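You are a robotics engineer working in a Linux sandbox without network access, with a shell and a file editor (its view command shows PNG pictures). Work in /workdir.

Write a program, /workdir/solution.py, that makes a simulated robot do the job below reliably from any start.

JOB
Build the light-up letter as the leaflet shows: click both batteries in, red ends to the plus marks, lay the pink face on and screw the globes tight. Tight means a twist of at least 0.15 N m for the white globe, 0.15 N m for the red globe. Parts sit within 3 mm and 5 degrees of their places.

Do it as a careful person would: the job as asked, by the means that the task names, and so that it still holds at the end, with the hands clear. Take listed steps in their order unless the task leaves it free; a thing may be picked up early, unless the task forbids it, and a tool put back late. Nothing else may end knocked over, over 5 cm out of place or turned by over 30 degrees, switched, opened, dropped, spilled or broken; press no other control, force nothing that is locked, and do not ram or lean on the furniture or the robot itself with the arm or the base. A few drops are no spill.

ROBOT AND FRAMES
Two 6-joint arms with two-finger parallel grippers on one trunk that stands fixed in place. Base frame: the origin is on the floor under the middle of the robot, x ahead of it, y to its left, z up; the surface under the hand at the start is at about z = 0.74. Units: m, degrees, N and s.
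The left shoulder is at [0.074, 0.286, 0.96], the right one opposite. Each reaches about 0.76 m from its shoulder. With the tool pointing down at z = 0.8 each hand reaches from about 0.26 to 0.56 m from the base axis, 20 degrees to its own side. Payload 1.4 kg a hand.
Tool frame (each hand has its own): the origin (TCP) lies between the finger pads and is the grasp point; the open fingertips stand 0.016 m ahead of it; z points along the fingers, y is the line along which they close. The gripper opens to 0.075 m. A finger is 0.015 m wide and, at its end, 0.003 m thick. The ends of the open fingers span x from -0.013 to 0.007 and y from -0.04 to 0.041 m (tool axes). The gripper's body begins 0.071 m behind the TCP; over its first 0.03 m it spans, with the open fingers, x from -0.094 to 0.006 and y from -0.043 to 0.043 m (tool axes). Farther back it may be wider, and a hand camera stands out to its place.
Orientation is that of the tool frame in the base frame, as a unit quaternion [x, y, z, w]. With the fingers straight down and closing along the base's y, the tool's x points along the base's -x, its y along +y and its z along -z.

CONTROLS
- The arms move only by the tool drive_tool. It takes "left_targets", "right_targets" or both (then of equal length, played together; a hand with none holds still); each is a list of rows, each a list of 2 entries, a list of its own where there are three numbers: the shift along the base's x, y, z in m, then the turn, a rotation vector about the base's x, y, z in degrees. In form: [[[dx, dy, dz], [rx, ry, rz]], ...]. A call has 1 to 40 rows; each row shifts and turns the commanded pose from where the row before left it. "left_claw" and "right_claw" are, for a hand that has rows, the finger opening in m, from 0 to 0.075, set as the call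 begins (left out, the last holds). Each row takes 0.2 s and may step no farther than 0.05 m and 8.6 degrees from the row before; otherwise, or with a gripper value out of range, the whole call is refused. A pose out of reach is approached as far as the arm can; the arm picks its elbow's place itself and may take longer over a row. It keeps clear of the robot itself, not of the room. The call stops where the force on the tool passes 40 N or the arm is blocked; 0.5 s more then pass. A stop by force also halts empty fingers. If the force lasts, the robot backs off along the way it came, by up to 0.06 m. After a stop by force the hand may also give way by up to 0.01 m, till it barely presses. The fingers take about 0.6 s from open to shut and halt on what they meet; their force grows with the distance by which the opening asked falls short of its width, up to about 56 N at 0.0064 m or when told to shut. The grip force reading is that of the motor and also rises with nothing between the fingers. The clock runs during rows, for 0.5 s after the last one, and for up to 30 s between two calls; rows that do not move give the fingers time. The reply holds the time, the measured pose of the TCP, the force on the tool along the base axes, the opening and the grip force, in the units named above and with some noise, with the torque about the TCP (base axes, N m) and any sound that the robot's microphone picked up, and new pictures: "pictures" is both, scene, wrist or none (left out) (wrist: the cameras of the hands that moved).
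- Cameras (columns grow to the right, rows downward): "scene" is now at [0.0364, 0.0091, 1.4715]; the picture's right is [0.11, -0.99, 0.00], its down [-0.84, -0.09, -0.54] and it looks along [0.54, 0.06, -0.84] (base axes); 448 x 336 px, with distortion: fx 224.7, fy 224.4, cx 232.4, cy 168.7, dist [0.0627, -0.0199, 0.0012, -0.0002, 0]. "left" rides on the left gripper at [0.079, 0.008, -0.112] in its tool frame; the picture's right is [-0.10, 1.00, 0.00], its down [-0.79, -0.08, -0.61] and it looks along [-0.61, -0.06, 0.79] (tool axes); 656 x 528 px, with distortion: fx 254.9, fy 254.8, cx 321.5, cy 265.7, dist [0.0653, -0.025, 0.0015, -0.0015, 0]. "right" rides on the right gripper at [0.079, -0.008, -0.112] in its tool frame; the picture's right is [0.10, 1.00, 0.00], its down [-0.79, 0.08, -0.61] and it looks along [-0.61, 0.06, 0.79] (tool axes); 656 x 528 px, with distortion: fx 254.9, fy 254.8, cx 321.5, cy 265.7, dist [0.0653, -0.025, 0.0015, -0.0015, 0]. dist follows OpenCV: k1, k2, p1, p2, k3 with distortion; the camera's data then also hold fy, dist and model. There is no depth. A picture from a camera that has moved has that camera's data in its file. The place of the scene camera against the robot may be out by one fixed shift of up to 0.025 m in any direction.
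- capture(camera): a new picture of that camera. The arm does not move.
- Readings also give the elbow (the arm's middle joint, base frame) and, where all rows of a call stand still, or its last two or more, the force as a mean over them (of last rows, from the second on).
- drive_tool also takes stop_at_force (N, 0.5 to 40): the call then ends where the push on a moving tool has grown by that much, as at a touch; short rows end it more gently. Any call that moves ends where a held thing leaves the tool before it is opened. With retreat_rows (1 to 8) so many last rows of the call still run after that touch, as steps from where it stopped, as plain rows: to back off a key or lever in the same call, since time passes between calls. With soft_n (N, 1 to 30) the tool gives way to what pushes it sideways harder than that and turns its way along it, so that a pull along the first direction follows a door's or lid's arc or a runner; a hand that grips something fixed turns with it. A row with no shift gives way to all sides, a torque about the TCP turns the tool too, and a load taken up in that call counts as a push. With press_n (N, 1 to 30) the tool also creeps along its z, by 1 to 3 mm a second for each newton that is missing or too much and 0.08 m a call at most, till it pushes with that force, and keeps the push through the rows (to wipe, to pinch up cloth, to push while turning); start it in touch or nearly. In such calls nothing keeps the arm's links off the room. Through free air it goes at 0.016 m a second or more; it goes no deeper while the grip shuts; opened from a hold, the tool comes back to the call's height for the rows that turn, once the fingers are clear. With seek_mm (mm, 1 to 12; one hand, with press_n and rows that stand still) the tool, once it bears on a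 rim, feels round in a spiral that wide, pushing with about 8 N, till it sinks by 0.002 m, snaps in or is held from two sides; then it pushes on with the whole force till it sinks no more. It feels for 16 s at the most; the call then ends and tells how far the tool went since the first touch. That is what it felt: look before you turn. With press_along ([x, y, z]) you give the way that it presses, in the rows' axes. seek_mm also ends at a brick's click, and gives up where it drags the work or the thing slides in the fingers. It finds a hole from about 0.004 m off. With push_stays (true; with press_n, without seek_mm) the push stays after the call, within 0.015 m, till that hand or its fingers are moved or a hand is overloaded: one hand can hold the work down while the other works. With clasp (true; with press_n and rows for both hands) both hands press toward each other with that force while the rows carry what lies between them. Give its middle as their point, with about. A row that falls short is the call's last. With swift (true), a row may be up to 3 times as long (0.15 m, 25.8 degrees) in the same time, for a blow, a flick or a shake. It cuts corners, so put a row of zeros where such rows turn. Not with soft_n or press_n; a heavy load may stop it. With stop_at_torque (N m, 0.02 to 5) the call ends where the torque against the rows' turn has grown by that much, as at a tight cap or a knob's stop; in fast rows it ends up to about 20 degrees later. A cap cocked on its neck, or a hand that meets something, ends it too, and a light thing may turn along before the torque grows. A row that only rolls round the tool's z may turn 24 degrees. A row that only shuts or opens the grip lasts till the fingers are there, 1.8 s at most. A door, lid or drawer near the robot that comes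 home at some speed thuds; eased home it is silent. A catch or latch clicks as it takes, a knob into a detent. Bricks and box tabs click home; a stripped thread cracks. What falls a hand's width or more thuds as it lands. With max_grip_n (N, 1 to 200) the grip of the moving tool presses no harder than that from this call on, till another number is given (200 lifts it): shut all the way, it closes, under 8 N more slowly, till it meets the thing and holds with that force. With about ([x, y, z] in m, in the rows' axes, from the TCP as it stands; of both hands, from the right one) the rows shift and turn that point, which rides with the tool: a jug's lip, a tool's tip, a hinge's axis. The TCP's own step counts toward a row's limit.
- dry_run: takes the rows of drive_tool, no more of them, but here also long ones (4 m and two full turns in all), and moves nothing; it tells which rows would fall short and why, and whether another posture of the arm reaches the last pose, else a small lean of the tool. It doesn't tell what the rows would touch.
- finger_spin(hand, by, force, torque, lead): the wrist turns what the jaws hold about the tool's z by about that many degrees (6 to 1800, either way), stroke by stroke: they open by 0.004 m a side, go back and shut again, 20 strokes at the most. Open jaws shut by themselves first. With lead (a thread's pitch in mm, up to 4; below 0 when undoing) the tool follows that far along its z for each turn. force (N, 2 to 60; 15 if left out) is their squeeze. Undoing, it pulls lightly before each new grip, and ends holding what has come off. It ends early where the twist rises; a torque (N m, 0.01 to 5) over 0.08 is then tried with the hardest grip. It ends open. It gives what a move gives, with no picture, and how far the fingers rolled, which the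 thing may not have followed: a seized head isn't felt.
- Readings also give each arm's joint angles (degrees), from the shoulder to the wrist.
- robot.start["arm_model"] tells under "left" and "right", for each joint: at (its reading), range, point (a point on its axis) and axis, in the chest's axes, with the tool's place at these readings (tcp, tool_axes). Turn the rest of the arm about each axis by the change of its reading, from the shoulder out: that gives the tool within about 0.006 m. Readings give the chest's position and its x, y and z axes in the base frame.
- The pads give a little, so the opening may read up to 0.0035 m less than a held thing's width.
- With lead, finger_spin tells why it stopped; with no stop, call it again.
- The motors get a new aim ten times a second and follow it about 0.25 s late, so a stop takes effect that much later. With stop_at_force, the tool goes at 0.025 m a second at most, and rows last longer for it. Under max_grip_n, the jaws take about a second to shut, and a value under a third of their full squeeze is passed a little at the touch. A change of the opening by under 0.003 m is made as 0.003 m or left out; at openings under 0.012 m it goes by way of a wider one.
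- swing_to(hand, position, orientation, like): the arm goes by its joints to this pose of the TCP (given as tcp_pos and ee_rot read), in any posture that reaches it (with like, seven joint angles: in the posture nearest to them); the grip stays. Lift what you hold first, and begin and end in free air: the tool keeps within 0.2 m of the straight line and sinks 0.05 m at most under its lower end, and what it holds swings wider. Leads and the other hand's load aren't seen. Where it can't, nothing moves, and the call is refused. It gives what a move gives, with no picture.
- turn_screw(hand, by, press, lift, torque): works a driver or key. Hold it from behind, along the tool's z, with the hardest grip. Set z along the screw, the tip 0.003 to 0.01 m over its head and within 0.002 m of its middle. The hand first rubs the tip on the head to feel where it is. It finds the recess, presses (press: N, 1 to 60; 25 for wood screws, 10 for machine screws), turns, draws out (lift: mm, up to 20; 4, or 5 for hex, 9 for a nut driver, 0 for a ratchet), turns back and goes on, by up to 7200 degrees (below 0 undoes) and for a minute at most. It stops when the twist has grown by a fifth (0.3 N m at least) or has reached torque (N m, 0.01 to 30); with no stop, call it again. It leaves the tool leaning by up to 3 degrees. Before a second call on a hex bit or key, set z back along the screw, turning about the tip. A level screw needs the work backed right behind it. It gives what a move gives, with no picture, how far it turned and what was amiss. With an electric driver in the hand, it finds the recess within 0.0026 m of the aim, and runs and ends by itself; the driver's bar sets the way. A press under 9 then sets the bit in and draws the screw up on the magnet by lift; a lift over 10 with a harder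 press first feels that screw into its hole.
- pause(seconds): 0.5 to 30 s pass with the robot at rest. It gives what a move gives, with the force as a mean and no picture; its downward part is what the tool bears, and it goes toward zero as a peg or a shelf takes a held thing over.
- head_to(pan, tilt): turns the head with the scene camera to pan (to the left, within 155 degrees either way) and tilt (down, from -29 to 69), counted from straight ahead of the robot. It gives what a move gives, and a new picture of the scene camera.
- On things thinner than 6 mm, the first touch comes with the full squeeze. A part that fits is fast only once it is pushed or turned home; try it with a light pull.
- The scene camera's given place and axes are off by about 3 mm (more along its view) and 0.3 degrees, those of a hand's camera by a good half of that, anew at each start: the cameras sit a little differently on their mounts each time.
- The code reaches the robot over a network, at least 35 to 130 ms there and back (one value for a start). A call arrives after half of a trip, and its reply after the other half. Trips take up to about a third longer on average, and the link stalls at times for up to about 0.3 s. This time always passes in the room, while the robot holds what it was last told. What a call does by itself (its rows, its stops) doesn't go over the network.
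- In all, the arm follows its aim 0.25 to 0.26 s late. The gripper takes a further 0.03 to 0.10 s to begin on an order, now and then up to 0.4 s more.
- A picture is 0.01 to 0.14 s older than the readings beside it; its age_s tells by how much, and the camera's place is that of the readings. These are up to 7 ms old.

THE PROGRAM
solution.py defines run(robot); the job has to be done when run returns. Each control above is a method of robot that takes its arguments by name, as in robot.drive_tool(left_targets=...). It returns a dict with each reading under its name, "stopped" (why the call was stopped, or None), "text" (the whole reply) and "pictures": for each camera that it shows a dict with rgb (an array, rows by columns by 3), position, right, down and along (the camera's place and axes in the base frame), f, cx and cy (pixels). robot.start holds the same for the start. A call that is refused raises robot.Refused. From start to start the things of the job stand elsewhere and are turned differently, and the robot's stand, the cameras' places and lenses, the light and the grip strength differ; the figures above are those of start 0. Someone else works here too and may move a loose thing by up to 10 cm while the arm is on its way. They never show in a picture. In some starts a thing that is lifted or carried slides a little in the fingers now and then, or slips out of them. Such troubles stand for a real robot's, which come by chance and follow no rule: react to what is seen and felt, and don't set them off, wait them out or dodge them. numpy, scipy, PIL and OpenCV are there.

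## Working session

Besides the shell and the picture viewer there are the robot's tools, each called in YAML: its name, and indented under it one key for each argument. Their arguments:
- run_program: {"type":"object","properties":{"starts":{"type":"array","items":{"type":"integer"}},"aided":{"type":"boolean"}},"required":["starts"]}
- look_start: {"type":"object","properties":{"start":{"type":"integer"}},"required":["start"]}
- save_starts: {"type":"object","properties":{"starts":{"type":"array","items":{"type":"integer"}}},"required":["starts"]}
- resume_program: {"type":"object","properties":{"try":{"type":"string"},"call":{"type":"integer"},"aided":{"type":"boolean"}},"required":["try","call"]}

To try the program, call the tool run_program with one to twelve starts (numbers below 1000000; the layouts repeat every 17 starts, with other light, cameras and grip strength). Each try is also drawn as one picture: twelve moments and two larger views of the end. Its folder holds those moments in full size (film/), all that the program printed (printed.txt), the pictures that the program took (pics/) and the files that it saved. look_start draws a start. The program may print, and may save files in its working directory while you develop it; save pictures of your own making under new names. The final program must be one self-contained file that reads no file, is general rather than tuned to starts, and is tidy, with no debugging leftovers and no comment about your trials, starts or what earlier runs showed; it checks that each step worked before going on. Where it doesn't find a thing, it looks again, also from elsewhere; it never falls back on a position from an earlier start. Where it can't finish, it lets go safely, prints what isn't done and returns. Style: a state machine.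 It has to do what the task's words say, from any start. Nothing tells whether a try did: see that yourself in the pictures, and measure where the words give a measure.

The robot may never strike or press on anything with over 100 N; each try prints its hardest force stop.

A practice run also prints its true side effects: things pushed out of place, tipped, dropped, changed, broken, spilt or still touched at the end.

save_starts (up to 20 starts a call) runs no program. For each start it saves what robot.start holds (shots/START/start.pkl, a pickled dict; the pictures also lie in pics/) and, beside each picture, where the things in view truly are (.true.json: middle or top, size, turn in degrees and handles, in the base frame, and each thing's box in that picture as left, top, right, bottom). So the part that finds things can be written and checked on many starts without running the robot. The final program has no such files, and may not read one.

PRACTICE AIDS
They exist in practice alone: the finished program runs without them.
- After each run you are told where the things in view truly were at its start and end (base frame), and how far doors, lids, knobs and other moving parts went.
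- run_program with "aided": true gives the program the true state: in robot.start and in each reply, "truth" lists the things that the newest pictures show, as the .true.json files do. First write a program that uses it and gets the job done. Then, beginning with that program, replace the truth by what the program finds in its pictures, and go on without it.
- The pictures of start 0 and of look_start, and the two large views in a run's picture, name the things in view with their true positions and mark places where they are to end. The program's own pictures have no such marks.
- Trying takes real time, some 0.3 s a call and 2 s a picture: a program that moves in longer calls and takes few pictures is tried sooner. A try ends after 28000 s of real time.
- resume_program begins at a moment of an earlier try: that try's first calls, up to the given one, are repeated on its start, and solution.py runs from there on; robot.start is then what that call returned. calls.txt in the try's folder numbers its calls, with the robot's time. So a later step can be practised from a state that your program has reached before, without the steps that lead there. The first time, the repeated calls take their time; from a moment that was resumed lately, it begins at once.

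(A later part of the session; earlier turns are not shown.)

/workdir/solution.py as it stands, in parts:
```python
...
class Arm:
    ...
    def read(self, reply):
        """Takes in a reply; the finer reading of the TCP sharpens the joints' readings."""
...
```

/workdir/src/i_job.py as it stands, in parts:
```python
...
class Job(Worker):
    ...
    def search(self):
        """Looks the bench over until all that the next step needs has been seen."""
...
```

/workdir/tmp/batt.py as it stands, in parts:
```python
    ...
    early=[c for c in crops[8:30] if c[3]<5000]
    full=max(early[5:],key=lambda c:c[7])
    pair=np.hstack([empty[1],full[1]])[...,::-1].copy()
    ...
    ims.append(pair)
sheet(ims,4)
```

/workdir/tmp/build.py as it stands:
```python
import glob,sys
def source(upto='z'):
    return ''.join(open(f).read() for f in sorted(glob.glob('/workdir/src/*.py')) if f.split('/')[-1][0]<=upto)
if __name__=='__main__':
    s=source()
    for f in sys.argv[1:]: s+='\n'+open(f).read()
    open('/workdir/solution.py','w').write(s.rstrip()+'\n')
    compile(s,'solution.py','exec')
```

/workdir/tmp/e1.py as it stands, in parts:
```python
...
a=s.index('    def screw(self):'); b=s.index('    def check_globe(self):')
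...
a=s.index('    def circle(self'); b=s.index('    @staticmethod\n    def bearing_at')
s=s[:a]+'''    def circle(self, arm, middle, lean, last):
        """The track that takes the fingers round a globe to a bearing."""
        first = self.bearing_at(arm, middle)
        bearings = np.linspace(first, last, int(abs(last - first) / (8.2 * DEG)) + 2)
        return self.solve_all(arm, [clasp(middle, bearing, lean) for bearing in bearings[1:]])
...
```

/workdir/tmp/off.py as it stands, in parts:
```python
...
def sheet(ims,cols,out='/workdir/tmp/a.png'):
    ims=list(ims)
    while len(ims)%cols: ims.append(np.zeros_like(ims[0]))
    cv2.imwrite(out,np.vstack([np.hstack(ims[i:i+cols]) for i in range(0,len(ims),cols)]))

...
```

```bash
cd /workdir && sed -n '135,198p' runs/047_start171/trace.txt | cut -c1-190 | grep -v "work_fingers.*g 0\b" | (head -16; echo ...; tail -26)
```

```text
    settle 105 (3) err [-0.6 0.1 -2.1] [-0.2 0.2 0.2] load [159.4 -51.9 75.4] F [2.3 0.2 0. ] Mz -0.03 w 32.4 g 56 
   look 106 L 74 0.96 [-0.3 1.3 -0.5] [-0.1 0.0 0.1]
     fit white held 31 0.97 by [-0.1 -0.1 0.0] [0.0 0.0 0.0] at [158.9 -50.6 74.7]  true [159.5 -52.0 75.0] yaw -51.0 tilt 1
    settle 108 (2) err [0.1 -0.6 -0.4] [0.0 0.1 0.0] load [160.1 -52.6 77.1] F [-9.7 -2.6  0.3] Mz 0.03 w 32.4 g 56 
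   look 109 L 71 0.93 [-0.2 -0.4 -0.0] [-0.0 -0.0 -0.1]
     fit white held 32 1.00 by [-0.1 -0.1 0.0] [0.0 0.0 0.0] at [160.1 -53.4 77.6]  true [160.5 -55.0 78.0] yaw -52.0 tilt 0
== start_thread 109 t=200.9 
    press 110 (1) err [-2.5 -0.4 -2.1] [-0.0 0.5 0.2] load [157.5 -52.4 60.4] F [-7.3 -0.7  4.3] Mz -0.01 w 32.5 g 56 
   look 111 L 72 0.96 [1.1 1.3 1.0] [-0.0 -0.1 0.2]
     fit white held 31 0.97 by [-0.2 -0.2 -0.4] [0.0 0.0 0.0] at [158.6 -51.2 61.7]  true [158.5 -53.0 63.0] yaw -51.0 tilt 5
    press 112 (1) err [-2.2 1.2 -1.9] [0.5 0.4 0.7] load [157.8 -50.8 60.6] F [-8.8 -3.4  4.7] Mz 0.11 w 32.5 g 56 
== reach_globe 114 t=209.0 
== screw 114 t=209.0 
    work_fingers 116 (1) tcp [158.0 -53.5 65.8] b 55  F [1.25 0.67 0.  ] Mz -0.05 w 32.5 g 27 
    work_fingers 120 (1) tcp [158.3 -53.2 65.8] b 55  F [-0.82  0.    0.  ] Mz 0.02 w 32.7 g 23 
    work_fingers 124 (1) tcp [159.2 -52.9 66.7] b 55  F [2.94 0.99 0.02] Mz -0.04 w 32.4 g 22 
...
```

```bash
cd /workdir && sed -n '163,198p' runs/047_start171/trace.txt | cut -c1-170 | grep -v "g 0 $" | tail -22; for s in 171 5005 5006; do awk '/== screw/{n=0;on=1} /== tighten/{if(on)printf "%d ",n/2;on=0} on&&/work_fingers/{n++}' runs/047_start$s/trace.txt; echo; done
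```

```text
    work_fingers 160 (1) tcp [158.9 -53.3 62.3] b 55  F [-1.36 -0.15  0.  ] Mz -0.05 w 32.3 g 22 
    work_fingers 164 (1) tcp [158.7 -52.3 62.2] b 55  F [-0.54  0.07  0.08] Mz -0.01 w 32.3 g 22 
    work_fingers 168 (1) tcp [159.6 -52.9 63.4] b 55  F [0.66 0.46 0.15] Mz 0.02 w 32.7 g 22 
    work_fingers 172 (1) tcp [158.7 -53.9 60.1] b 55  F [-1.76 -0.16 -0.12] Mz 0.02 w 32.5 g 22 
    work_fingers 176 (1) tcp [159.2 -52.8 63.3] b 55  F [1.13 0.3  0.43] Mz -0.05 w 32.4 g 21 
   [call 177 t=345.9] stopped in row 4 (right hand): the torque grew by the amount asked; the commanded pose is now the measured one ['stopped in row 4 (right hand): the 
== tighten 178 t=347.0 
    work_fingers 180 (1) tcp [159.6 -51.2 63.1] b 37  F [-3.03 -0.49  0.48] Mz -0.06 w 32.3 g 56 
    nip 181 b 35.1 Mz 0.15 tcp [159.5 -50.7 63.2]
    nip 182 b 31.6 Mz 0.2 tcp [159.4 -50.7 63.2]
    nip 183 b 27.9 Mz 0.32 tcp [158.8 -49.4 62.5]
    nip 184 b 24.3 Mz 0.47 tcp [158.9 -49.1 62.5]
    nip 185 b 20.5 Mz 0.44 tcp [159.1 -49.8 63.2]
    nip 186 b 17.0 Mz 0.49 tcp [158.6 -49.4 63.4]
    nip 187 b 13.0 Mz 0.55 tcp [158.5 -49.0 63.1]
    lift 190 (1) tcp [159.5 -49.2 89.9] b 13  F [ 0.3  0.  -0.8] Mz 0.0 w 45.9 g 0 trail 3.2
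== check_globe 190 t=361.9 
   look 191 L 27 0.90 [0.3 -2.5 -0.7] [-0.2 0.0 0.1]
   look 191 B 48 0.83 [0.1 -2.1 -0.6] [0.0 -0.0 -0.4]
     fit white  56 0.93 by [0.1 -0.4 -0.1] [0.0 0.0 0.0] at [160.1 -52.4 55.9]  true [159.5 -53.0 56.0] yaw -120.0 tilt 0
== choose 191 t=362.7 
== make_plan 191 t=362.7 
16 6 7 9 6 
10 6 6 6 6 
13 6 6 9 6 
```

```bash
cd /workdir && grep -l "does not come up" runs/*/printed.txt; for f in $(grep -l "does not come up" runs/*/trace.txt); do echo $f; grep -B9 -m1 "does not come up" $f | cut -c1-175 | grep -v "look\|fit white"; done; python3 - <<'EOF'
import re,glob,numpy as np
rows=[]
for f in sorted(glob.glob('/workdir/runs/04[0-7]_*/trace.txt'))+sorted(glob.glob('/workdir/runs/03[5-9]_*/trace.txt')):
    st=None;kind=None
    for l in open(f):
        if l.startswith('=='):
            w=l.split(); st=w[1]
            if st=='approach': kind=w[4]; lean=float(w[7])
        if st=='pick' and kind and kind.startswith('cell'):
            m=re.search(r'fit cell .* at \[(\S+) (\S+) (\S+)\]',l)
            if m: z=float(m[3])
            m=re.search(r'descend.*err \[(\S+) (\S+) (\S+)\]',l)
            if m: ex,ez=float(m[1]),float(m[3])
            m=re.search(r'lift.* w (\S+) .*trail (\S+)',l)
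            if m: rows.append((lean,z,ex,ez,float(m[1]),float(m[2])))
r=np.array(rows); print(len(r))
for L in np.unique(r[:,0]):
    s=r[r[:,0]==L]; print(L,len(s),'z+ez %.1f±%.1f min %.1f'%((s[:,1]+s[:,3]).mean(),(s[:,1]+s[:,3]).std(),(s[:,1]+s[:,3]).min()),'w %.1f'%s[:,4].mean(),'trail %.1f max %.1f'%(s[:,5].mean(),s[:,5].max()))
print(r[r[:,5]>7])
EOF
```

```text
runs/033_start116/printed.txt
runs/037_start133/printed.txt
runs/046_start5005/printed.txt
runs/033_start116/trace.txt
     fit cell  73 0.96 by [-0.3 -0.3 0.3] [-0.0 -0.3 -0.4] at [-33.3 -165.9 11.9] [-0.0 0.4 -0.1] true [-32.5 -165.0 11.0] yaw 0.0 tilt 0
== pick 37 t=73.4 
    settle 38 (1) err [-0.5 -0.0 -0.9] [-0.0 -0.1 -0.1]  F [-5.9  6.4  0.6] Mz 0.06 w 34.0 g 0 
     fit cell  85 0.94 by [0.3 0.0 -0.8] [-0.0 -0.0 -0.1] at [-33.0 -165.8 11.0] [-0.0 0.3 -0.2] true [-32.5 -165.0 11.0] yaw 0.0 tilt 0
    descend 41 (2) err [0.3 0.6 -1.0] [0.1 0.2 0.2]  F [ 1.7 -3.   0.2] Mz 0.01 w 34.0 g 0 
    work_fingers 42 (1) tcp [-35.5 -165.5 20.6] b -0  F [-0.37  0.1  -0.2 ] Mz 0.1 w 13.9 g 58 
    lift 43 (1) tcp [-36.1 -164.3 21.5] b -0 load [-33.7 -164.3 12.0] F [-0.5  0.7 -6.5] Mz -0.03 w 13.9 g 59 trail 17.0
    work_fingers 45 (1) tcp [-36.0 -164.5 20.0] b -0 load [-33.6 -164.5 10.5] F [ 2.83 -2.95 -0.15] Mz 0.01 w 23.8 g 0 
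!!  Setback('the battery does not come up')
runs/037_start133/trace.txt
== pick 38 t=69.6 
    settle 40 (2) err [-0.6 0.3 -2.1] [0.1 0.1 0.1]  F [-0.7  0.7 -0.5] Mz -0.01 w 33.9 g 0 
     fit cell  87 0.97 by [0.7 -0.2 -1.1] [-0.0 -0.8 0.1] at [-32.8 -166.0 11.1] [-0.0 0.2 -0.2] true [-32.5 -165.0 11.0] yaw 0.0 tilt 0
    descend 43 (2) err [-1.4 1.4 -3.1] [0.1 0.2 -0.1]  F [ 1.3 -1.7 -0.7] Mz -0.02 w 33.9 g 0 
    work_fingers 44 (1) tcp [-37.2 -166.1 20.6] b -0  F [-1.59  1.72  0.  ] Mz -0.02 w 13.7 g 59 
    lift 45 (1) tcp [-37.6 -164.9 21.6] b -0 load [-33.3 -164.9 12.1] F [ 0.1 -0.8 -8.3] Mz 0.02 w 13.7 g 59 trail 17.0
    work_fingers 47 (1) tcp [-37.4 -164.7 20.0] b -0 load [-33.1 -164.7 10.5] F [ 0.98 -1.43 -0.22] Mz -0.01 w 23.7 g 0 
!!  Setback('the battery does not come up')
79
0.0 10 z+ez 11.7±0.6 min 10.5 w 13.1 trail -0.1 max 0.4
10.0 29 z+ez 10.6±1.4 min 8.0 w 13.1 trail 1.2 max 17.0
20.0 22 z+ez 10.9±0.9 min 9.7 w 12.9 trail 1.2 max 3.7
30.0 18 z+ez 11.6±1.2 min 8.2 w 12.9 trail 2.1 max 3.8
[[10.  11.1 -1.4 -3.1 13.7 17. ]]
```

```bash
cd /workdir && python3 tmp/build.py && md5sum solution.py tmp/final_candidate_1.py runs/046_start182/solution.py && grep -n "open(\|pickle\|truth\|imwrite\|import os" solution.py
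```

```text
2138faf961cfdd7b8d38131e559eebde  solution.py
2138faf961cfdd7b8d38131e559eebde  tmp/final_candidate_1.py
2138faf961cfdd7b8d38131e559eebde  runs/046_start182/solution.py
```

run_program:
  starts: [70001,70003,70004,70006,70007,70009,70010,70012,70013,70014,70016,70017]

```text
start 70001: the program ran to its end; ended at 814 s after 357 calls; force stops 0; side effects: none; picture: runs/048_start70001/film.png
truly, at the start (base frame, m): marquee letter face middle [0.446, 0.265, 0.763], turned 0.0 degrees; battery middle [0.362, -0.155, 0.76], turned 0.0 degrees; battery middle [0.362, -0.21, 0.76], turned 0.0 degrees; white globe middle [0.462, -0.155, 0.768], turned -90.0 degrees; red globe middle [0.462, -0.295, 0.768], turned -90.0 degrees; white globe middle [0.462, -0.225, 0.768], turned -90.0 degrees; red globe middle [0.532, -0.19, 0.768], turned -90.0 degrees; white globe middle [0.532, -0.26, 0.768], turned -90.0 degrees; marquee letter shell middle [0.446, 0.01, 0.773], turned 0.0 degrees; marquee letter work board middle [0.447, 0.01, 0.75], turned -90.0 degrees
truly, at the end (base frame, m): marquee letter face middle [0.447, 0.01, 0.779], turned 0.0 degrees; white globe middle [0.396, -0.041, 0.803], turned -73.0 degrees; red globe middle [0.344, 0.011, 0.803], turned -48.0 degrees; white globe middle [0.397, 0.063, 0.803], turned -61.0 degrees; red globe middle [0.476, -0.042, 0.803], turned -76.0 degrees; white globe middle [0.556, -0.043, 0.803], turned -78.0 degrees; lanyard peg middle [0.43, 0.727, 0.772], turned -90.0 degrees; lanyard peg middle [0.48, 0.727, 0.772], turned -90.0 degrees; drying block middle [0.455, 0.752, 0.748], turned -90.0 degrees; marquee letter shell middle [0.447, 0.01, 0.773], turned -1.0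 degrees
Done.

start 70003: the program ran to its end; ended at 916 s after 418 calls; force stops 0; side effects: none; picture: runs/048_start70003/film.png
truly, at the start (base frame, m): marquee letter face middle [0.496, 0.365, 0.763], turned 0.0 degrees; battery middle [0.412, -0.055, 0.76], turned 0.0 degrees; battery middle [0.412, -0.11, 0.76], turned 0.0 degrees; white globe middle [0.512, -0.055, 0.768], turned -90.0 degrees; red globe middle [0.512, -0.195, 0.768], turned -90.0 degrees; white globe middle [0.512, -0.125, 0.768], turned -90.0 degrees; red globe middle [0.582, -0.09, 0.768], turned -90.0 degrees; white globe middle [0.582, -0.16, 0.768], turned -90.0 degrees; marquee letter shell middle [0.496, 0.11, 0.773], turned 0.0 degrees; marquee letter work board middle [0.497, 0.11, 0.75], turned -90.0 degrees
truly, at the end (base frame, m): marquee letter face middle [0.497, 0.111, 0.779], turned -1.0 degrees; white globe middle [0.605, 0.057, 0.803], turned -124.0 degrees; red globe middle [0.394, 0.112, 0.803], turned -58.0 degrees; white globe middle [0.445, 0.059, 0.803], turned -70.0 degrees; red globe middle [0.525, 0.058, 0.803], turned -78.0 degrees; white globe middle [0.446, 0.163, 0.803], turned -68.0 degrees; marquee letter work board middle [0.496, 0.11, 0.75], turned -90.0 degrees; marquee letter shell middle [0.497, 0.111, 0.773], turned -1.0 degrees
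Done.

start 70004: the program ran to its end; ended at 876 s after 396 calls; force stops 0; side effects: none; picture: runs/048_start70004/film.png
truly, at the start (base frame, m): marquee letter face middle [0.496, 0.415, 0.763], turned 0.0 degrees; battery middle [0.412, -0.005, 0.76], turned 0.0 degrees; battery middle [0.412, -0.06, 0.76], turned 0.0 degrees; white globe middle [0.512, -0.005, 0.768], turned -90.0 degrees; red globe middle [0.512, -0.145, 0.768], turned -90.0 degrees; white globe middle [0.512, -0.075, 0.768], turned -90.0 degrees; red globe middle [0.582, -0.04, 0.768], turned -90.0 degrees; white globe middle [0.582, -0.11, 0.768], turned -90.0 degrees; marquee letter shell middle [0.496, 0.16, 0.773], turned 0.0 degrees; marquee letter work board middle [0.497, 0.16, 0.75], turned -90.0 degrees
truly, at the end (base frame, m): marquee letter face middle [0.498, 0.161, 0.779], turned -1.0 degrees; white globe middle [0.446, 0.213, 0.803], turned -71.0 degrees; red globe middle [0.394, 0.162, 0.803], turned -61.0 degrees; white globe middle [0.605, 0.108, 0.803], turned -73.0 degrees; red globe middle [0.525, 0.109, 0.803], turned -84.0 degrees; white globe middle [0.445, 0.109, 0.803], turned -67.0 degrees; marquee letter work board middle [0.497, 0.16, 0.75], turned -90.0 degrees; marquee letter shell middle [0.497, 0.161, 0.773], turned -1.0 degrees
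Done.

start 70006: the program ran to its end; ended at 819 s after 386 calls; force stops 0; side effects: none; picture: runs/048_start70006/film.png
truly, at the start (base frame, m): marquee letter face middle [0.496, 0.265, 0.763], turned 0.0 degrees; battery middle [0.412, -0.155, 0.76], turned 0.0 degrees; battery middle [0.412, -0.21, 0.76], turned 0.0 degrees; white globe middle [0.512, -0.155, 0.768], turned -90.0 degrees; red globe middle [0.512, -0.295, 0.768], turned -90.0 degrees; white globe middle [0.512, -0.225, 0.768], turned -90.0 degrees; red globe middle [0.582, -0.19, 0.768], turned -90.0 degrees; white globe middle [0.582, -0.26, 0.768], turned -90.0 degrees; marquee letter shell middle [0.496, 0.01, 0.773], turned 0.0 degrees; marquee letter work board middle [0.497, 0.01, 0.75], turned -90.0 degrees
truly, at the end (base frame, m): marquee letter face middle [0.496, 0.01, 0.779], turned 0.0 degrees; white globe middle [0.444, -0.041, 0.803], turned -75.0 degrees; red globe middle [0.393, 0.011, 0.803], turned -50.0 degrees; white globe middle [0.445, 0.063, 0.803], turned -59.0 degrees; red globe middle [0.524, -0.042, 0.803], turned -76.0 degrees; white globe middle [0.604, -0.043, 0.803], turned -87.0 degrees; lanyard peg middle [0.48, 0.727, 0.772], turned -90.0 degrees; lanyard peg middle [0.53, 0.727, 0.772], turned -90.0 degrees
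Done.

start 70007: the program ran to its end; ended at 914 s after 436 calls; force stops 0; side effects: none; picture: runs/048_start70007/film.png
truly, at the start (base frame, m): marquee letter face middle [0.546, 0.215, 0.763], turned 0.0 degrees; battery middle [0.462, -0.205, 0.76], turned 0.0 degrees; battery middle [0.462, -0.26, 0.76], turned 0.0 degrees; white globe middle [0.562, -0.205, 0.768], turned -90.0 degrees; red globe middle [0.562, -0.345, 0.768], turned -90.0 degrees; white globe middle [0.562, -0.275, 0.768], turned -90.0 degrees; red globe middle [0.632, -0.24, 0.768], turned -90.0 degrees; white globe middle [0.632, -0.31, 0.768], turned -90.0 degrees; marquee letter shell middle [0.546, -0.04, 0.773], turned 0.0 degrees; marquee letter work board middle [0.547, -0.04, 0.75], turned -90.0 degrees
truly, at the end (base frame, m): marquee letter face middle [0.546, -0.04, 0.779], turned -1.0 degrees; white globe middle [0.496, 0.013, 0.803], turned -69.0 degrees; red globe middle [0.444, -0.038, 0.803], turned -48.0 degrees; white globe middle [0.495, -0.091, 0.803], turned -70.0 degrees; red globe middle [0.575, -0.092, 0.803], turned -82.0 degrees; white globe middle [0.655, -0.093, 0.803], turned -120.0 degrees; marquee letter shell middle [0.547, -0.04, 0.773], turned -1.0 degrees
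Done.

start 70009: the program ran to its end; ended at 771 s after 352 calls; force stops 0; side effects: none; picture: runs/048_start70009/film.png
truly, at the start (base frame, m): marquee letter face middle [0.446, 0.215, 0.763], turned 0.0 degrees; battery middle [0.362, -0.205, 0.76], turned 0.0 degrees; battery middle [0.362, -0.26, 0.76], turned 0.0 degrees; white globe middle [0.462, -0.205, 0.768], turned -90.0 degrees; red globe middle [0.462, -0.345, 0.768], turned -90.0 degrees; white globe middle [0.462, -0.275, 0.768], turned -90.0 degrees; red globe middle [0.532, -0.24, 0.768], turned -90.0 degrees; white globe middle [0.532, -0.31, 0.768], turned -90.0 degrees; marquee letter shell middle [0.446, -0.04, 0.773], turned 0.0 degrees; marquee letter work board middle [0.447, -0.04, 0.75], turned -90.0 degrees
truly, at the end (base frame, m): marquee letter face middle [0.446, -0.04, 0.779], turned -1.0 degrees; white globe middle [0.394, -0.091, 0.803], turned -74.0 degrees; red globe middle [0.343, -0.039, 0.803], turned -42.0 degrees; white globe middle [0.554, -0.093, 0.803], turned -75.0 degrees; red globe middle [0.474, -0.092, 0.803], turned -75.0 degrees; white globe middle [0.395, 0.013, 0.803], turned -50.0 degrees; lanyard peg middle [0.43, 0.677, 0.772], turned -90.0 degrees; lanyard peg middle [0.48, 0.677, 0.772], turned -90.0 degrees; drying block middle [0.455, 0.702, 0.748], turned -90.0 degrees; marquee letter shell middle [0.446, -0.04, 0.773], turned -1.0 degrees; marquee letter work board middle [0.447, -0.04, 0.75], turned -90.0 degrees
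Done.

start 70010: the program ran to its end; ended at 827 s after 387 calls; force stops 0; side effects: none; picture: runs/048_start70010/film.png
truly, at the start (base frame, m): marquee letter face middle [0.496, 0.265, 0.763], turned 0.0 degrees; battery middle [0.412, -0.155, 0.76], turned 0.0 degrees; battery middle [0.412, -0.21, 0.76], turned 0.0 degrees; white globe middle [0.512, -0.155, 0.768], turned -90.0 degrees; red globe middle [0.512, -0.295, 0.768], turned -90.0 degrees; white globe middle [0.512, -0.225, 0.768], turned -90.0 degrees; red globe middle [0.582, -0.19, 0.768], turned -90.0 degrees; white globe middle [0.582, -0.26, 0.768], turned -90.0 degrees; marquee letter shell middle [0.496, 0.01, 0.773], turned 0.0 degrees; marquee letter work board middle [0.497, 0.01, 0.75], turned -90.0 degrees
truly, at the end (base frame, m): marquee letter face middle [0.497, 0.009, 0.779], turned -1.0 degrees; white globe middle [0.445, -0.041, 0.803], turned -76.0 degrees; red globe middle [0.393, 0.011, 0.803], turned -53.0 degrees; white globe middle [0.605, -0.043, 0.803], turned -87.0 degrees; red globe middle [0.525, -0.042, 0.803], turned -73.0 degrees; white globe middle [0.446, 0.063, 0.803], turned -57.0 degrees; lanyard peg middle [0.48, 0.727, 0.772], turned -90.0 degrees; lanyard peg middle [0.53, 0.727, 0.772], turned -90.0 degrees
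Done.

start 70012: the program ran to its end; ended at 914 s after 406 calls; force stops 0; side effects: none; picture: runs/048_start70012/film.png
truly, at the start (base frame, m): marquee letter face middle [0.446, 0.315, 0.763], turned 0.0 degrees; battery middle [0.362, -0.105, 0.76], turned 0.0 degrees; battery middle [0.362, -0.16, 0.76], turned 0.0 degrees; white globe middle [0.462, -0.105, 0.768], turned -90.0 degrees; red globe middle [0.462, -0.245, 0.768], turned -90.0 degrees; white globe middle [0.462, -0.175, 0.768], turned -90.0 degrees; red globe middle [0.532, -0.14, 0.768], turned -90.0 degrees; white globe middle [0.532, -0.21, 0.768], turned -90.0 degrees; marquee letter shell middle [0.446, 0.06, 0.773], turned 0.0 degrees; marquee letter work board middle [0.447, 0.06, 0.75], turned -90.0 degrees
truly, at the end (base frame, m): marquee letter face middle [0.446, 0.061, 0.779], turned -1.0 degrees; white globe middle [0.555, 0.007, 0.803], turned -88.0 degrees; red globe middle [0.475, 0.008, 0.803], turned -67.0 degrees; white globe middle [0.395, 0.009, 0.803], turned -67.0 degrees; red globe middle [0.343, 0.062, 0.803], turned -60.0 degrees; white globe middle [0.396, 0.113, 0.803], turned -54.0 degrees; marquee letter work board middle [0.447, 0.06, 0.75], turned -90.0 degrees; marquee letter shell middle [0.447, 0.061, 0.773], turned -1.0 degrees; lanyard peg middle [0.43, 0.777, 0.772], turned -90.0 degrees; lanyard peg middle [0.48, 0.777, 0.772], turned -90.0 degrees
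Setback: the arm was stopped: stopped in row 4 (left hand): the held thing left the tool; the commanded pose is now the measured one
Done.

start 70013: the program ran to its end; ended at 878 s after 398 calls; force stops 0; side effects: none; picture: runs/048_start70013/film.png
truly, at the start (base frame, m): marquee letter face middle [0.496, 0.415, 0.763], turned 0.0 degrees; battery middle [0.412, -0.005, 0.76], turned 0.0 degrees; battery middle [0.412, -0.06, 0.76], turned 0.0 degrees; white globe middle [0.512, -0.005, 0.768], turned -90.0 degrees; red globe middle [0.512, -0.145, 0.768], turned -90.0 degrees; white globe middle [0.512, -0.075, 0.768], turned -90.0 degrees; red globe middle [0.582, -0.04, 0.768], turned -90.0 degrees; white globe middle [0.582, -0.11, 0.768], turned -90.0 degrees; marquee letter shell middle [0.496, 0.16, 0.773], turned 0.0 degrees; marquee letter work board middle [0.497, 0.16, 0.75], turned -90.0 degrees
truly, at the end (base frame, m): marquee letter face middle [0.495, 0.16, 0.779], turned -1.0 degrees; white globe middle [0.445, 0.213, 0.803], turned -73.0 degrees; red globe middle [0.392, 0.162, 0.803], turned -59.0 degrees; white globe middle [0.604, 0.107, 0.803], turned -76.0 degrees; red globe middle [0.524, 0.108, 0.803], turned -83.0 degrees; white globe middle [0.444, 0.109, 0.803], turned -65.0 degrees; marquee letter work board middle [0.496, 0.16, 0.75], turned -90.0 degrees; marquee letter shell middle [0.496, 0.16, 0.773], turned -1.0 degrees
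Done.

start 70014: the program ran to its end; ended at 898 s after 403 calls; force stops 0; side effects: none; picture: runs/048_start70014/film.png
truly, at the start (base frame, m): marquee letter face middle [0.496, 0.315, 0.763], turned 0.0 degrees; battery middle [0.412, -0.105, 0.76], turned 0.0 degrees; battery middle [0.412, -0.16, 0.76], turned 0.0 degrees; white globe middle [0.512, -0.105, 0.768], turned -90.0 degrees; red globe middle [0.512, -0.245, 0.768], turned -90.0 degrees; white globe middle [0.512, -0.175, 0.768], turned -90.0 degrees; red globe middle [0.582, -0.14, 0.768], turned -90.0 degrees; white globe middle [0.582, -0.21, 0.768], turned -90.0 degrees; marquee letter shell middle [0.496, 0.06, 0.773], turned 0.0 degrees; marquee letter work board middle [0.497, 0.06, 0.75], turned -90.0 degrees
truly, at the end (base frame, m): marquee letter face middle [0.496, 0.06, 0.779], turned 0.0 degrees; white globe middle [0.446, 0.113, 0.803], turned -71.0 degrees; red globe middle [0.393, 0.062, 0.803], turned -54.0 degrees; white globe middle [0.444, 0.009, 0.803], turned -69.0 degrees; red globe middle [0.524, 0.008, 0.803], turned -85.0 degrees; white globe middle [0.604, 0.007, 0.803], turned -83.0 degrees; marquee letter work board middle [0.496, 0.06, 0.75], turned -90.0 degrees; marquee letter shell middle [0.496, 0.06, 0.773], turned -1.0 degrees; lanyard peg middle [0.48, 0.777, 0.772], turned -90.0 degrees
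Done.

start 70016: the program ran to its end; ended at 818 s after 362 calls; force stops 0; side effects: none; picture: runs/048_start70016/film.png
truly, at the start (base frame, m): marquee letter face middle [0.396, 0.315, 0.763], turned 0.0 degrees; battery middle [0.312, -0.105, 0.76], turned 0.0 degrees; battery middle [0.312, -0.16, 0.76], turned 0.0 degrees; white globe middle [0.412, -0.105, 0.768], turned -90.0 degrees; red globe middle [0.412, -0.245, 0.768], turned -90.0 degrees; white globe middle [0.412, -0.175, 0.768], turned -90.0 degrees; red globe middle [0.482, -0.14, 0.768], turned -90.0 degrees; white globe middle [0.482, -0.21, 0.768], turned -90.0 degrees; marquee letter shell middle [0.396, 0.06, 0.773], turned 0.0 degrees; marquee letter work board middle [0.397, 0.06, 0.75], turned -90.0 degrees
truly, at the end (base frame, m): marquee letter face middle [0.395, 0.062, 0.779], turned -1.0 degrees; white globe middle [0.504, 0.008, 0.803], turned -77.0 degrees; red globe middle [0.293, 0.062, 0.803], turned -51.0 degrees; white globe middle [0.344, 0.009, 0.803], turned -64.0 degrees; red globe middle [0.424, 0.009, 0.803], turned -75.0 degrees; white globe middle [0.345, 0.113, 0.803], turned -53.0 degrees; marquee letter work board middle [0.396, 0.06, 0.75], turned -90.0 degrees; marquee letter shell middle [0.396, 0.061, 0.773], turned -1.0 degrees; lanyard peg middle [0.38, 0.777, 0.772], turned -90.0 degrees; lanyard peg middle [0.43, 0.777, 0.772], turned -90.0 degrees
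Done.

start 70017: the program ran to its end; ended at 768 s after 362 calls; force stops 0; side effects: none; picture: runs/048_start70017/film.png
truly, at the start (base frame, m): marquee letter face middle [0.346, 0.265, 0.763], turned 0.0 degrees; battery middle [0.262, -0.155, 0.76], turned 0.0 degrees; battery middle [0.262, -0.21, 0.76], turned 0.0 degrees; white globe middle [0.362, -0.155, 0.768], turned -90.0 degrees; red globe middle [0.362, -0.295, 0.768], turned -90.0 degrees; white globe middle [0.362, -0.225, 0.768], turned -90.0 degrees; red globe middle [0.432, -0.19, 0.768], turned -90.0 degrees; white globe middle [0.432, -0.26, 0.768], turned -90.0 degrees; marquee letter shell middle [0.346, 0.01, 0.773], turned 0.0 degrees; marquee letter work board middle [0.347, 0.01, 0.75], turned -90.0 degrees; marquee letter leaflet middle [0.679, 0.08, 0.873], turned -80.0 degrees
truly, at the end (base frame, m): marquee letter face middle [0.348, 0.01, 0.779], turned -1.0 degrees; white globe middle [0.455, -0.043, 0.803], turned -86.0 degrees; red globe middle [0.244, 0.012, 0.803], turned -45.0 degrees; white globe middle [0.297, 0.063, 0.803], turned -52.0 degrees; red globe middle [0.375, -0.042, 0.803], turned -72.0 degrees; white globe middle [0.295, -0.041, 0.803], turned -52.0 degrees; lanyard peg middle [0.33, 0.727, 0.772], turned -90.0 degrees; drying block middle [0.355, 0.752, 0.748], turned -90.0 degrees; marquee letter shell middle [0.347, 0.01, 0.773], turned -1.0 degrees; marquee letter work board middle [0.347, 0.01, 0.75], turned -90.0 degrees
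Done.
```

```bash
cd /workdir && md5sum solution.py runs/048_start70017/solution.py; grep -h Setback runs/04[568]_*/printed.txt | cut -c1-90 | sort | uniq -c; grep -c Done. runs/04[568]_*/printed.txt | grep -c ':1'; python3 - <<'EOF'
s=open('/workdir/tmp/batt.py').read()
s=s.replace("full=max(early[5:],key=lambda c:c[7])","k=next(i for i,c in enumerate(crops) if i>10 and c[3]>12000); full=max([c for c in crops[k-4:k]],key=lambda c:c[7])")
s=s.replace("sheet(ims,4)","sheet([cv2.resize(i,None,fx=.75,fy=.75,interpolation=cv2.INTER_AREA) for i in ims],6)")
open('/workdir/tmp/batt2.py','w').write(s)
EOF
python3 tmp/batt2.py 048 70001:0.446:0.01 70003:0.496:0.11 70004:0.496:0.16 70006:0.496:0.01 70007:0.546:-0.04 70009:0.446:-0.04 70010:0.496:0.01 70012:0.446:0.06 70013:0.496:0.16 70014:0.496:0.06 70016:0.396:0.06 70017:0.346:0.01; cp tmp/a.png tmp/b1.png
python3 tmp/batt2.py 046 182:0.446:0.01 183:0.396:0.11 184:0.496:0.11 185:0.496:0.16 186:0.396:-0.04 5001:0.446:-0.04 5002:0.496:0.01 5003:0.446:0.06 5004:0.446:0.06 5005:0.496:0.16 5006:0.496:0.06 5007:0.446:0.01
python3 -c "
import cv2,numpy as np
cv2.imwrite('/workdir/tmp/a.png',np.vstack([cv2.imread('/workdir/tmp/b1.png'),cv2.imread('/workdir/tmp/a.png')]))"
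```

```text
2138faf961cfdd7b8d38131e559eebde  solution.py
2138faf961cfdd7b8d38131e559eebde  runs/048_start70017/solution.py
      4 Setback: the arm was stopped: stopped in row 4 (left hand): the held thing left the tool; 
      2 Setback: the battery does not come up
      1 Setback: the globe did not meet the thread
36
```

View /workdir/tmp/a.png

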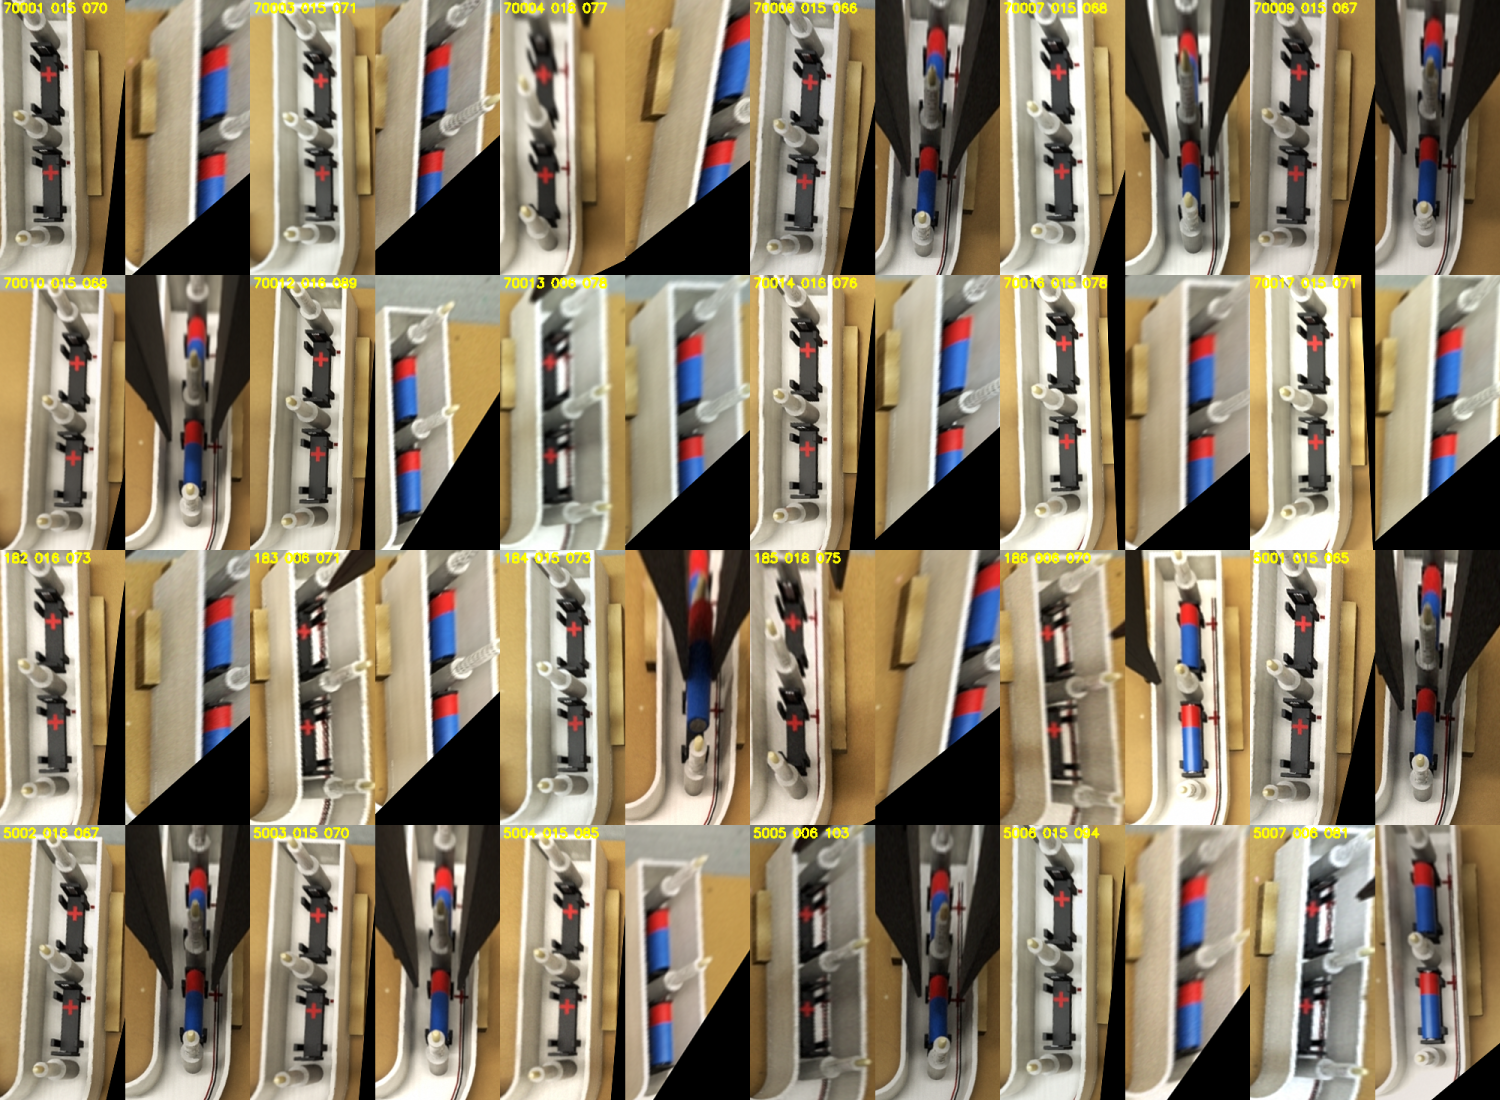

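View /workdir/runs/048_start70012/film.png

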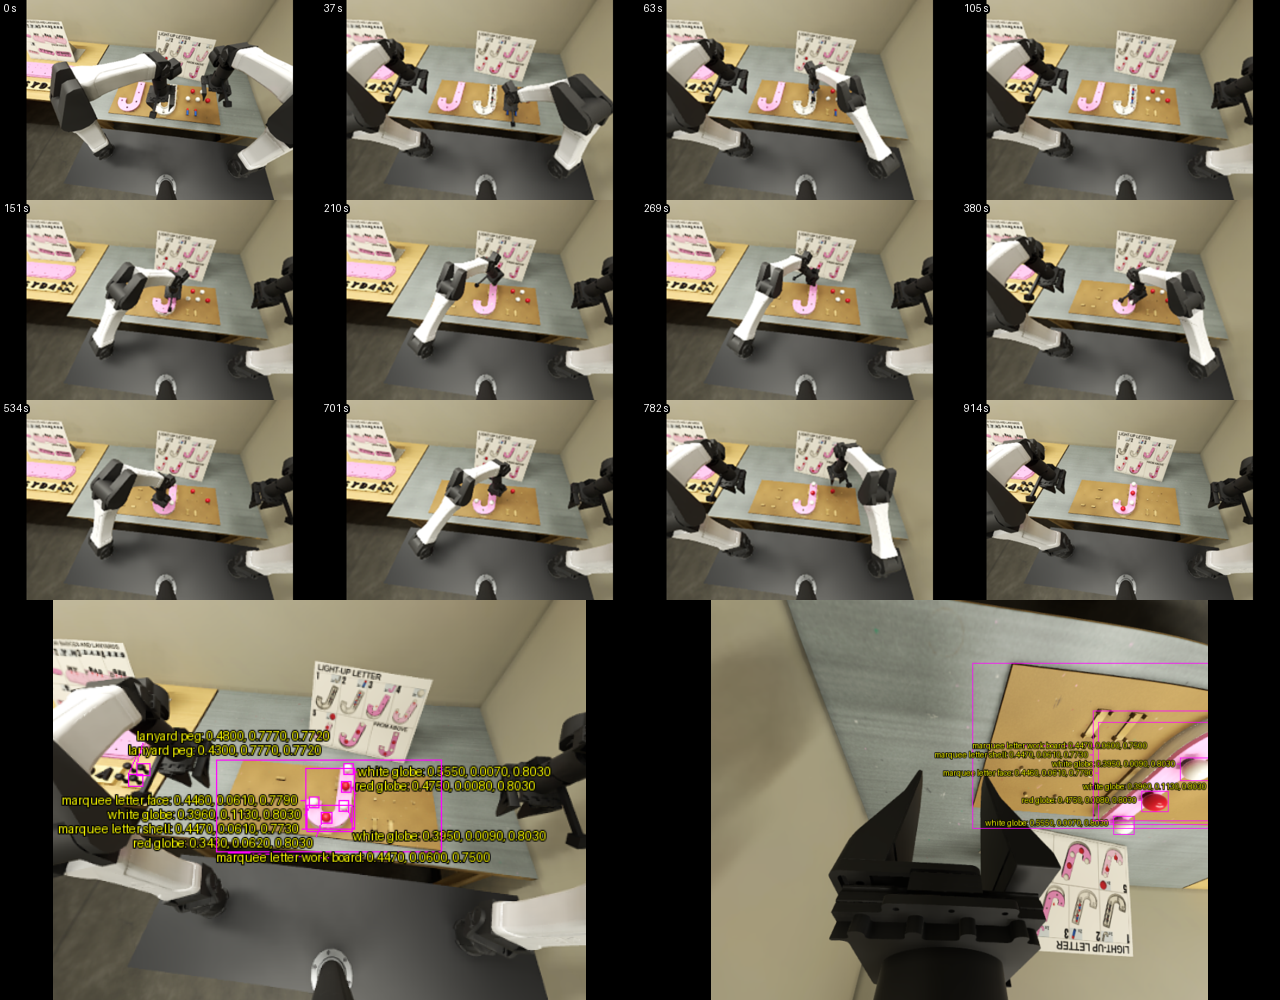

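```bash
cd /workdir && python3 - <<'EOF'
import cv2,numpy as np,glob
def row(d,lo,hi,n=5):
    fs=[f for f in sorted(glob.glob('/workdir/runs/%s/pics/*.png'%d)) if lo<=int(f.split('/')[-1][:3])<=hi][:n]
    ims=[]
    for f in fs:
        i=cv2.resize(cv2.imread(f)[::-1,::-1],(240,193),interpolation=cv2.INTER_AREA); cv2.putText(i,d[9:]+' '+f.split('/')[-1][:3],(4,14),0,.5,(0,255,255),1); ims.append(i)
    return np.hstack(ims+[np.zeros((193,240,3),np.uint8)]*(n-len(ims)))
cv2.imwrite('/workdir/tmp/a.png',np.vstack([row('046_start184',74,110),row('046_start5004',69,110),row('046_start5006',72,120),row('048_start70012',72,120)]))
EOF
```

```text
(no output)
```

View /workdir/tmp/a.png

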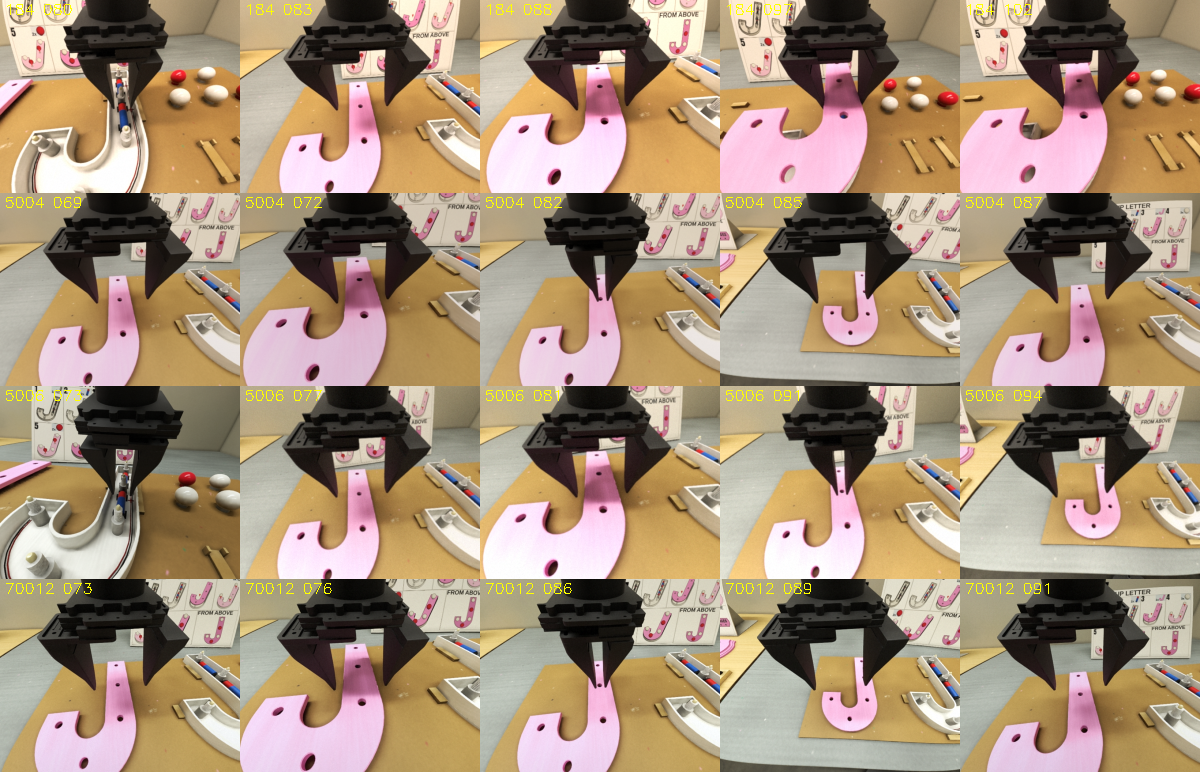

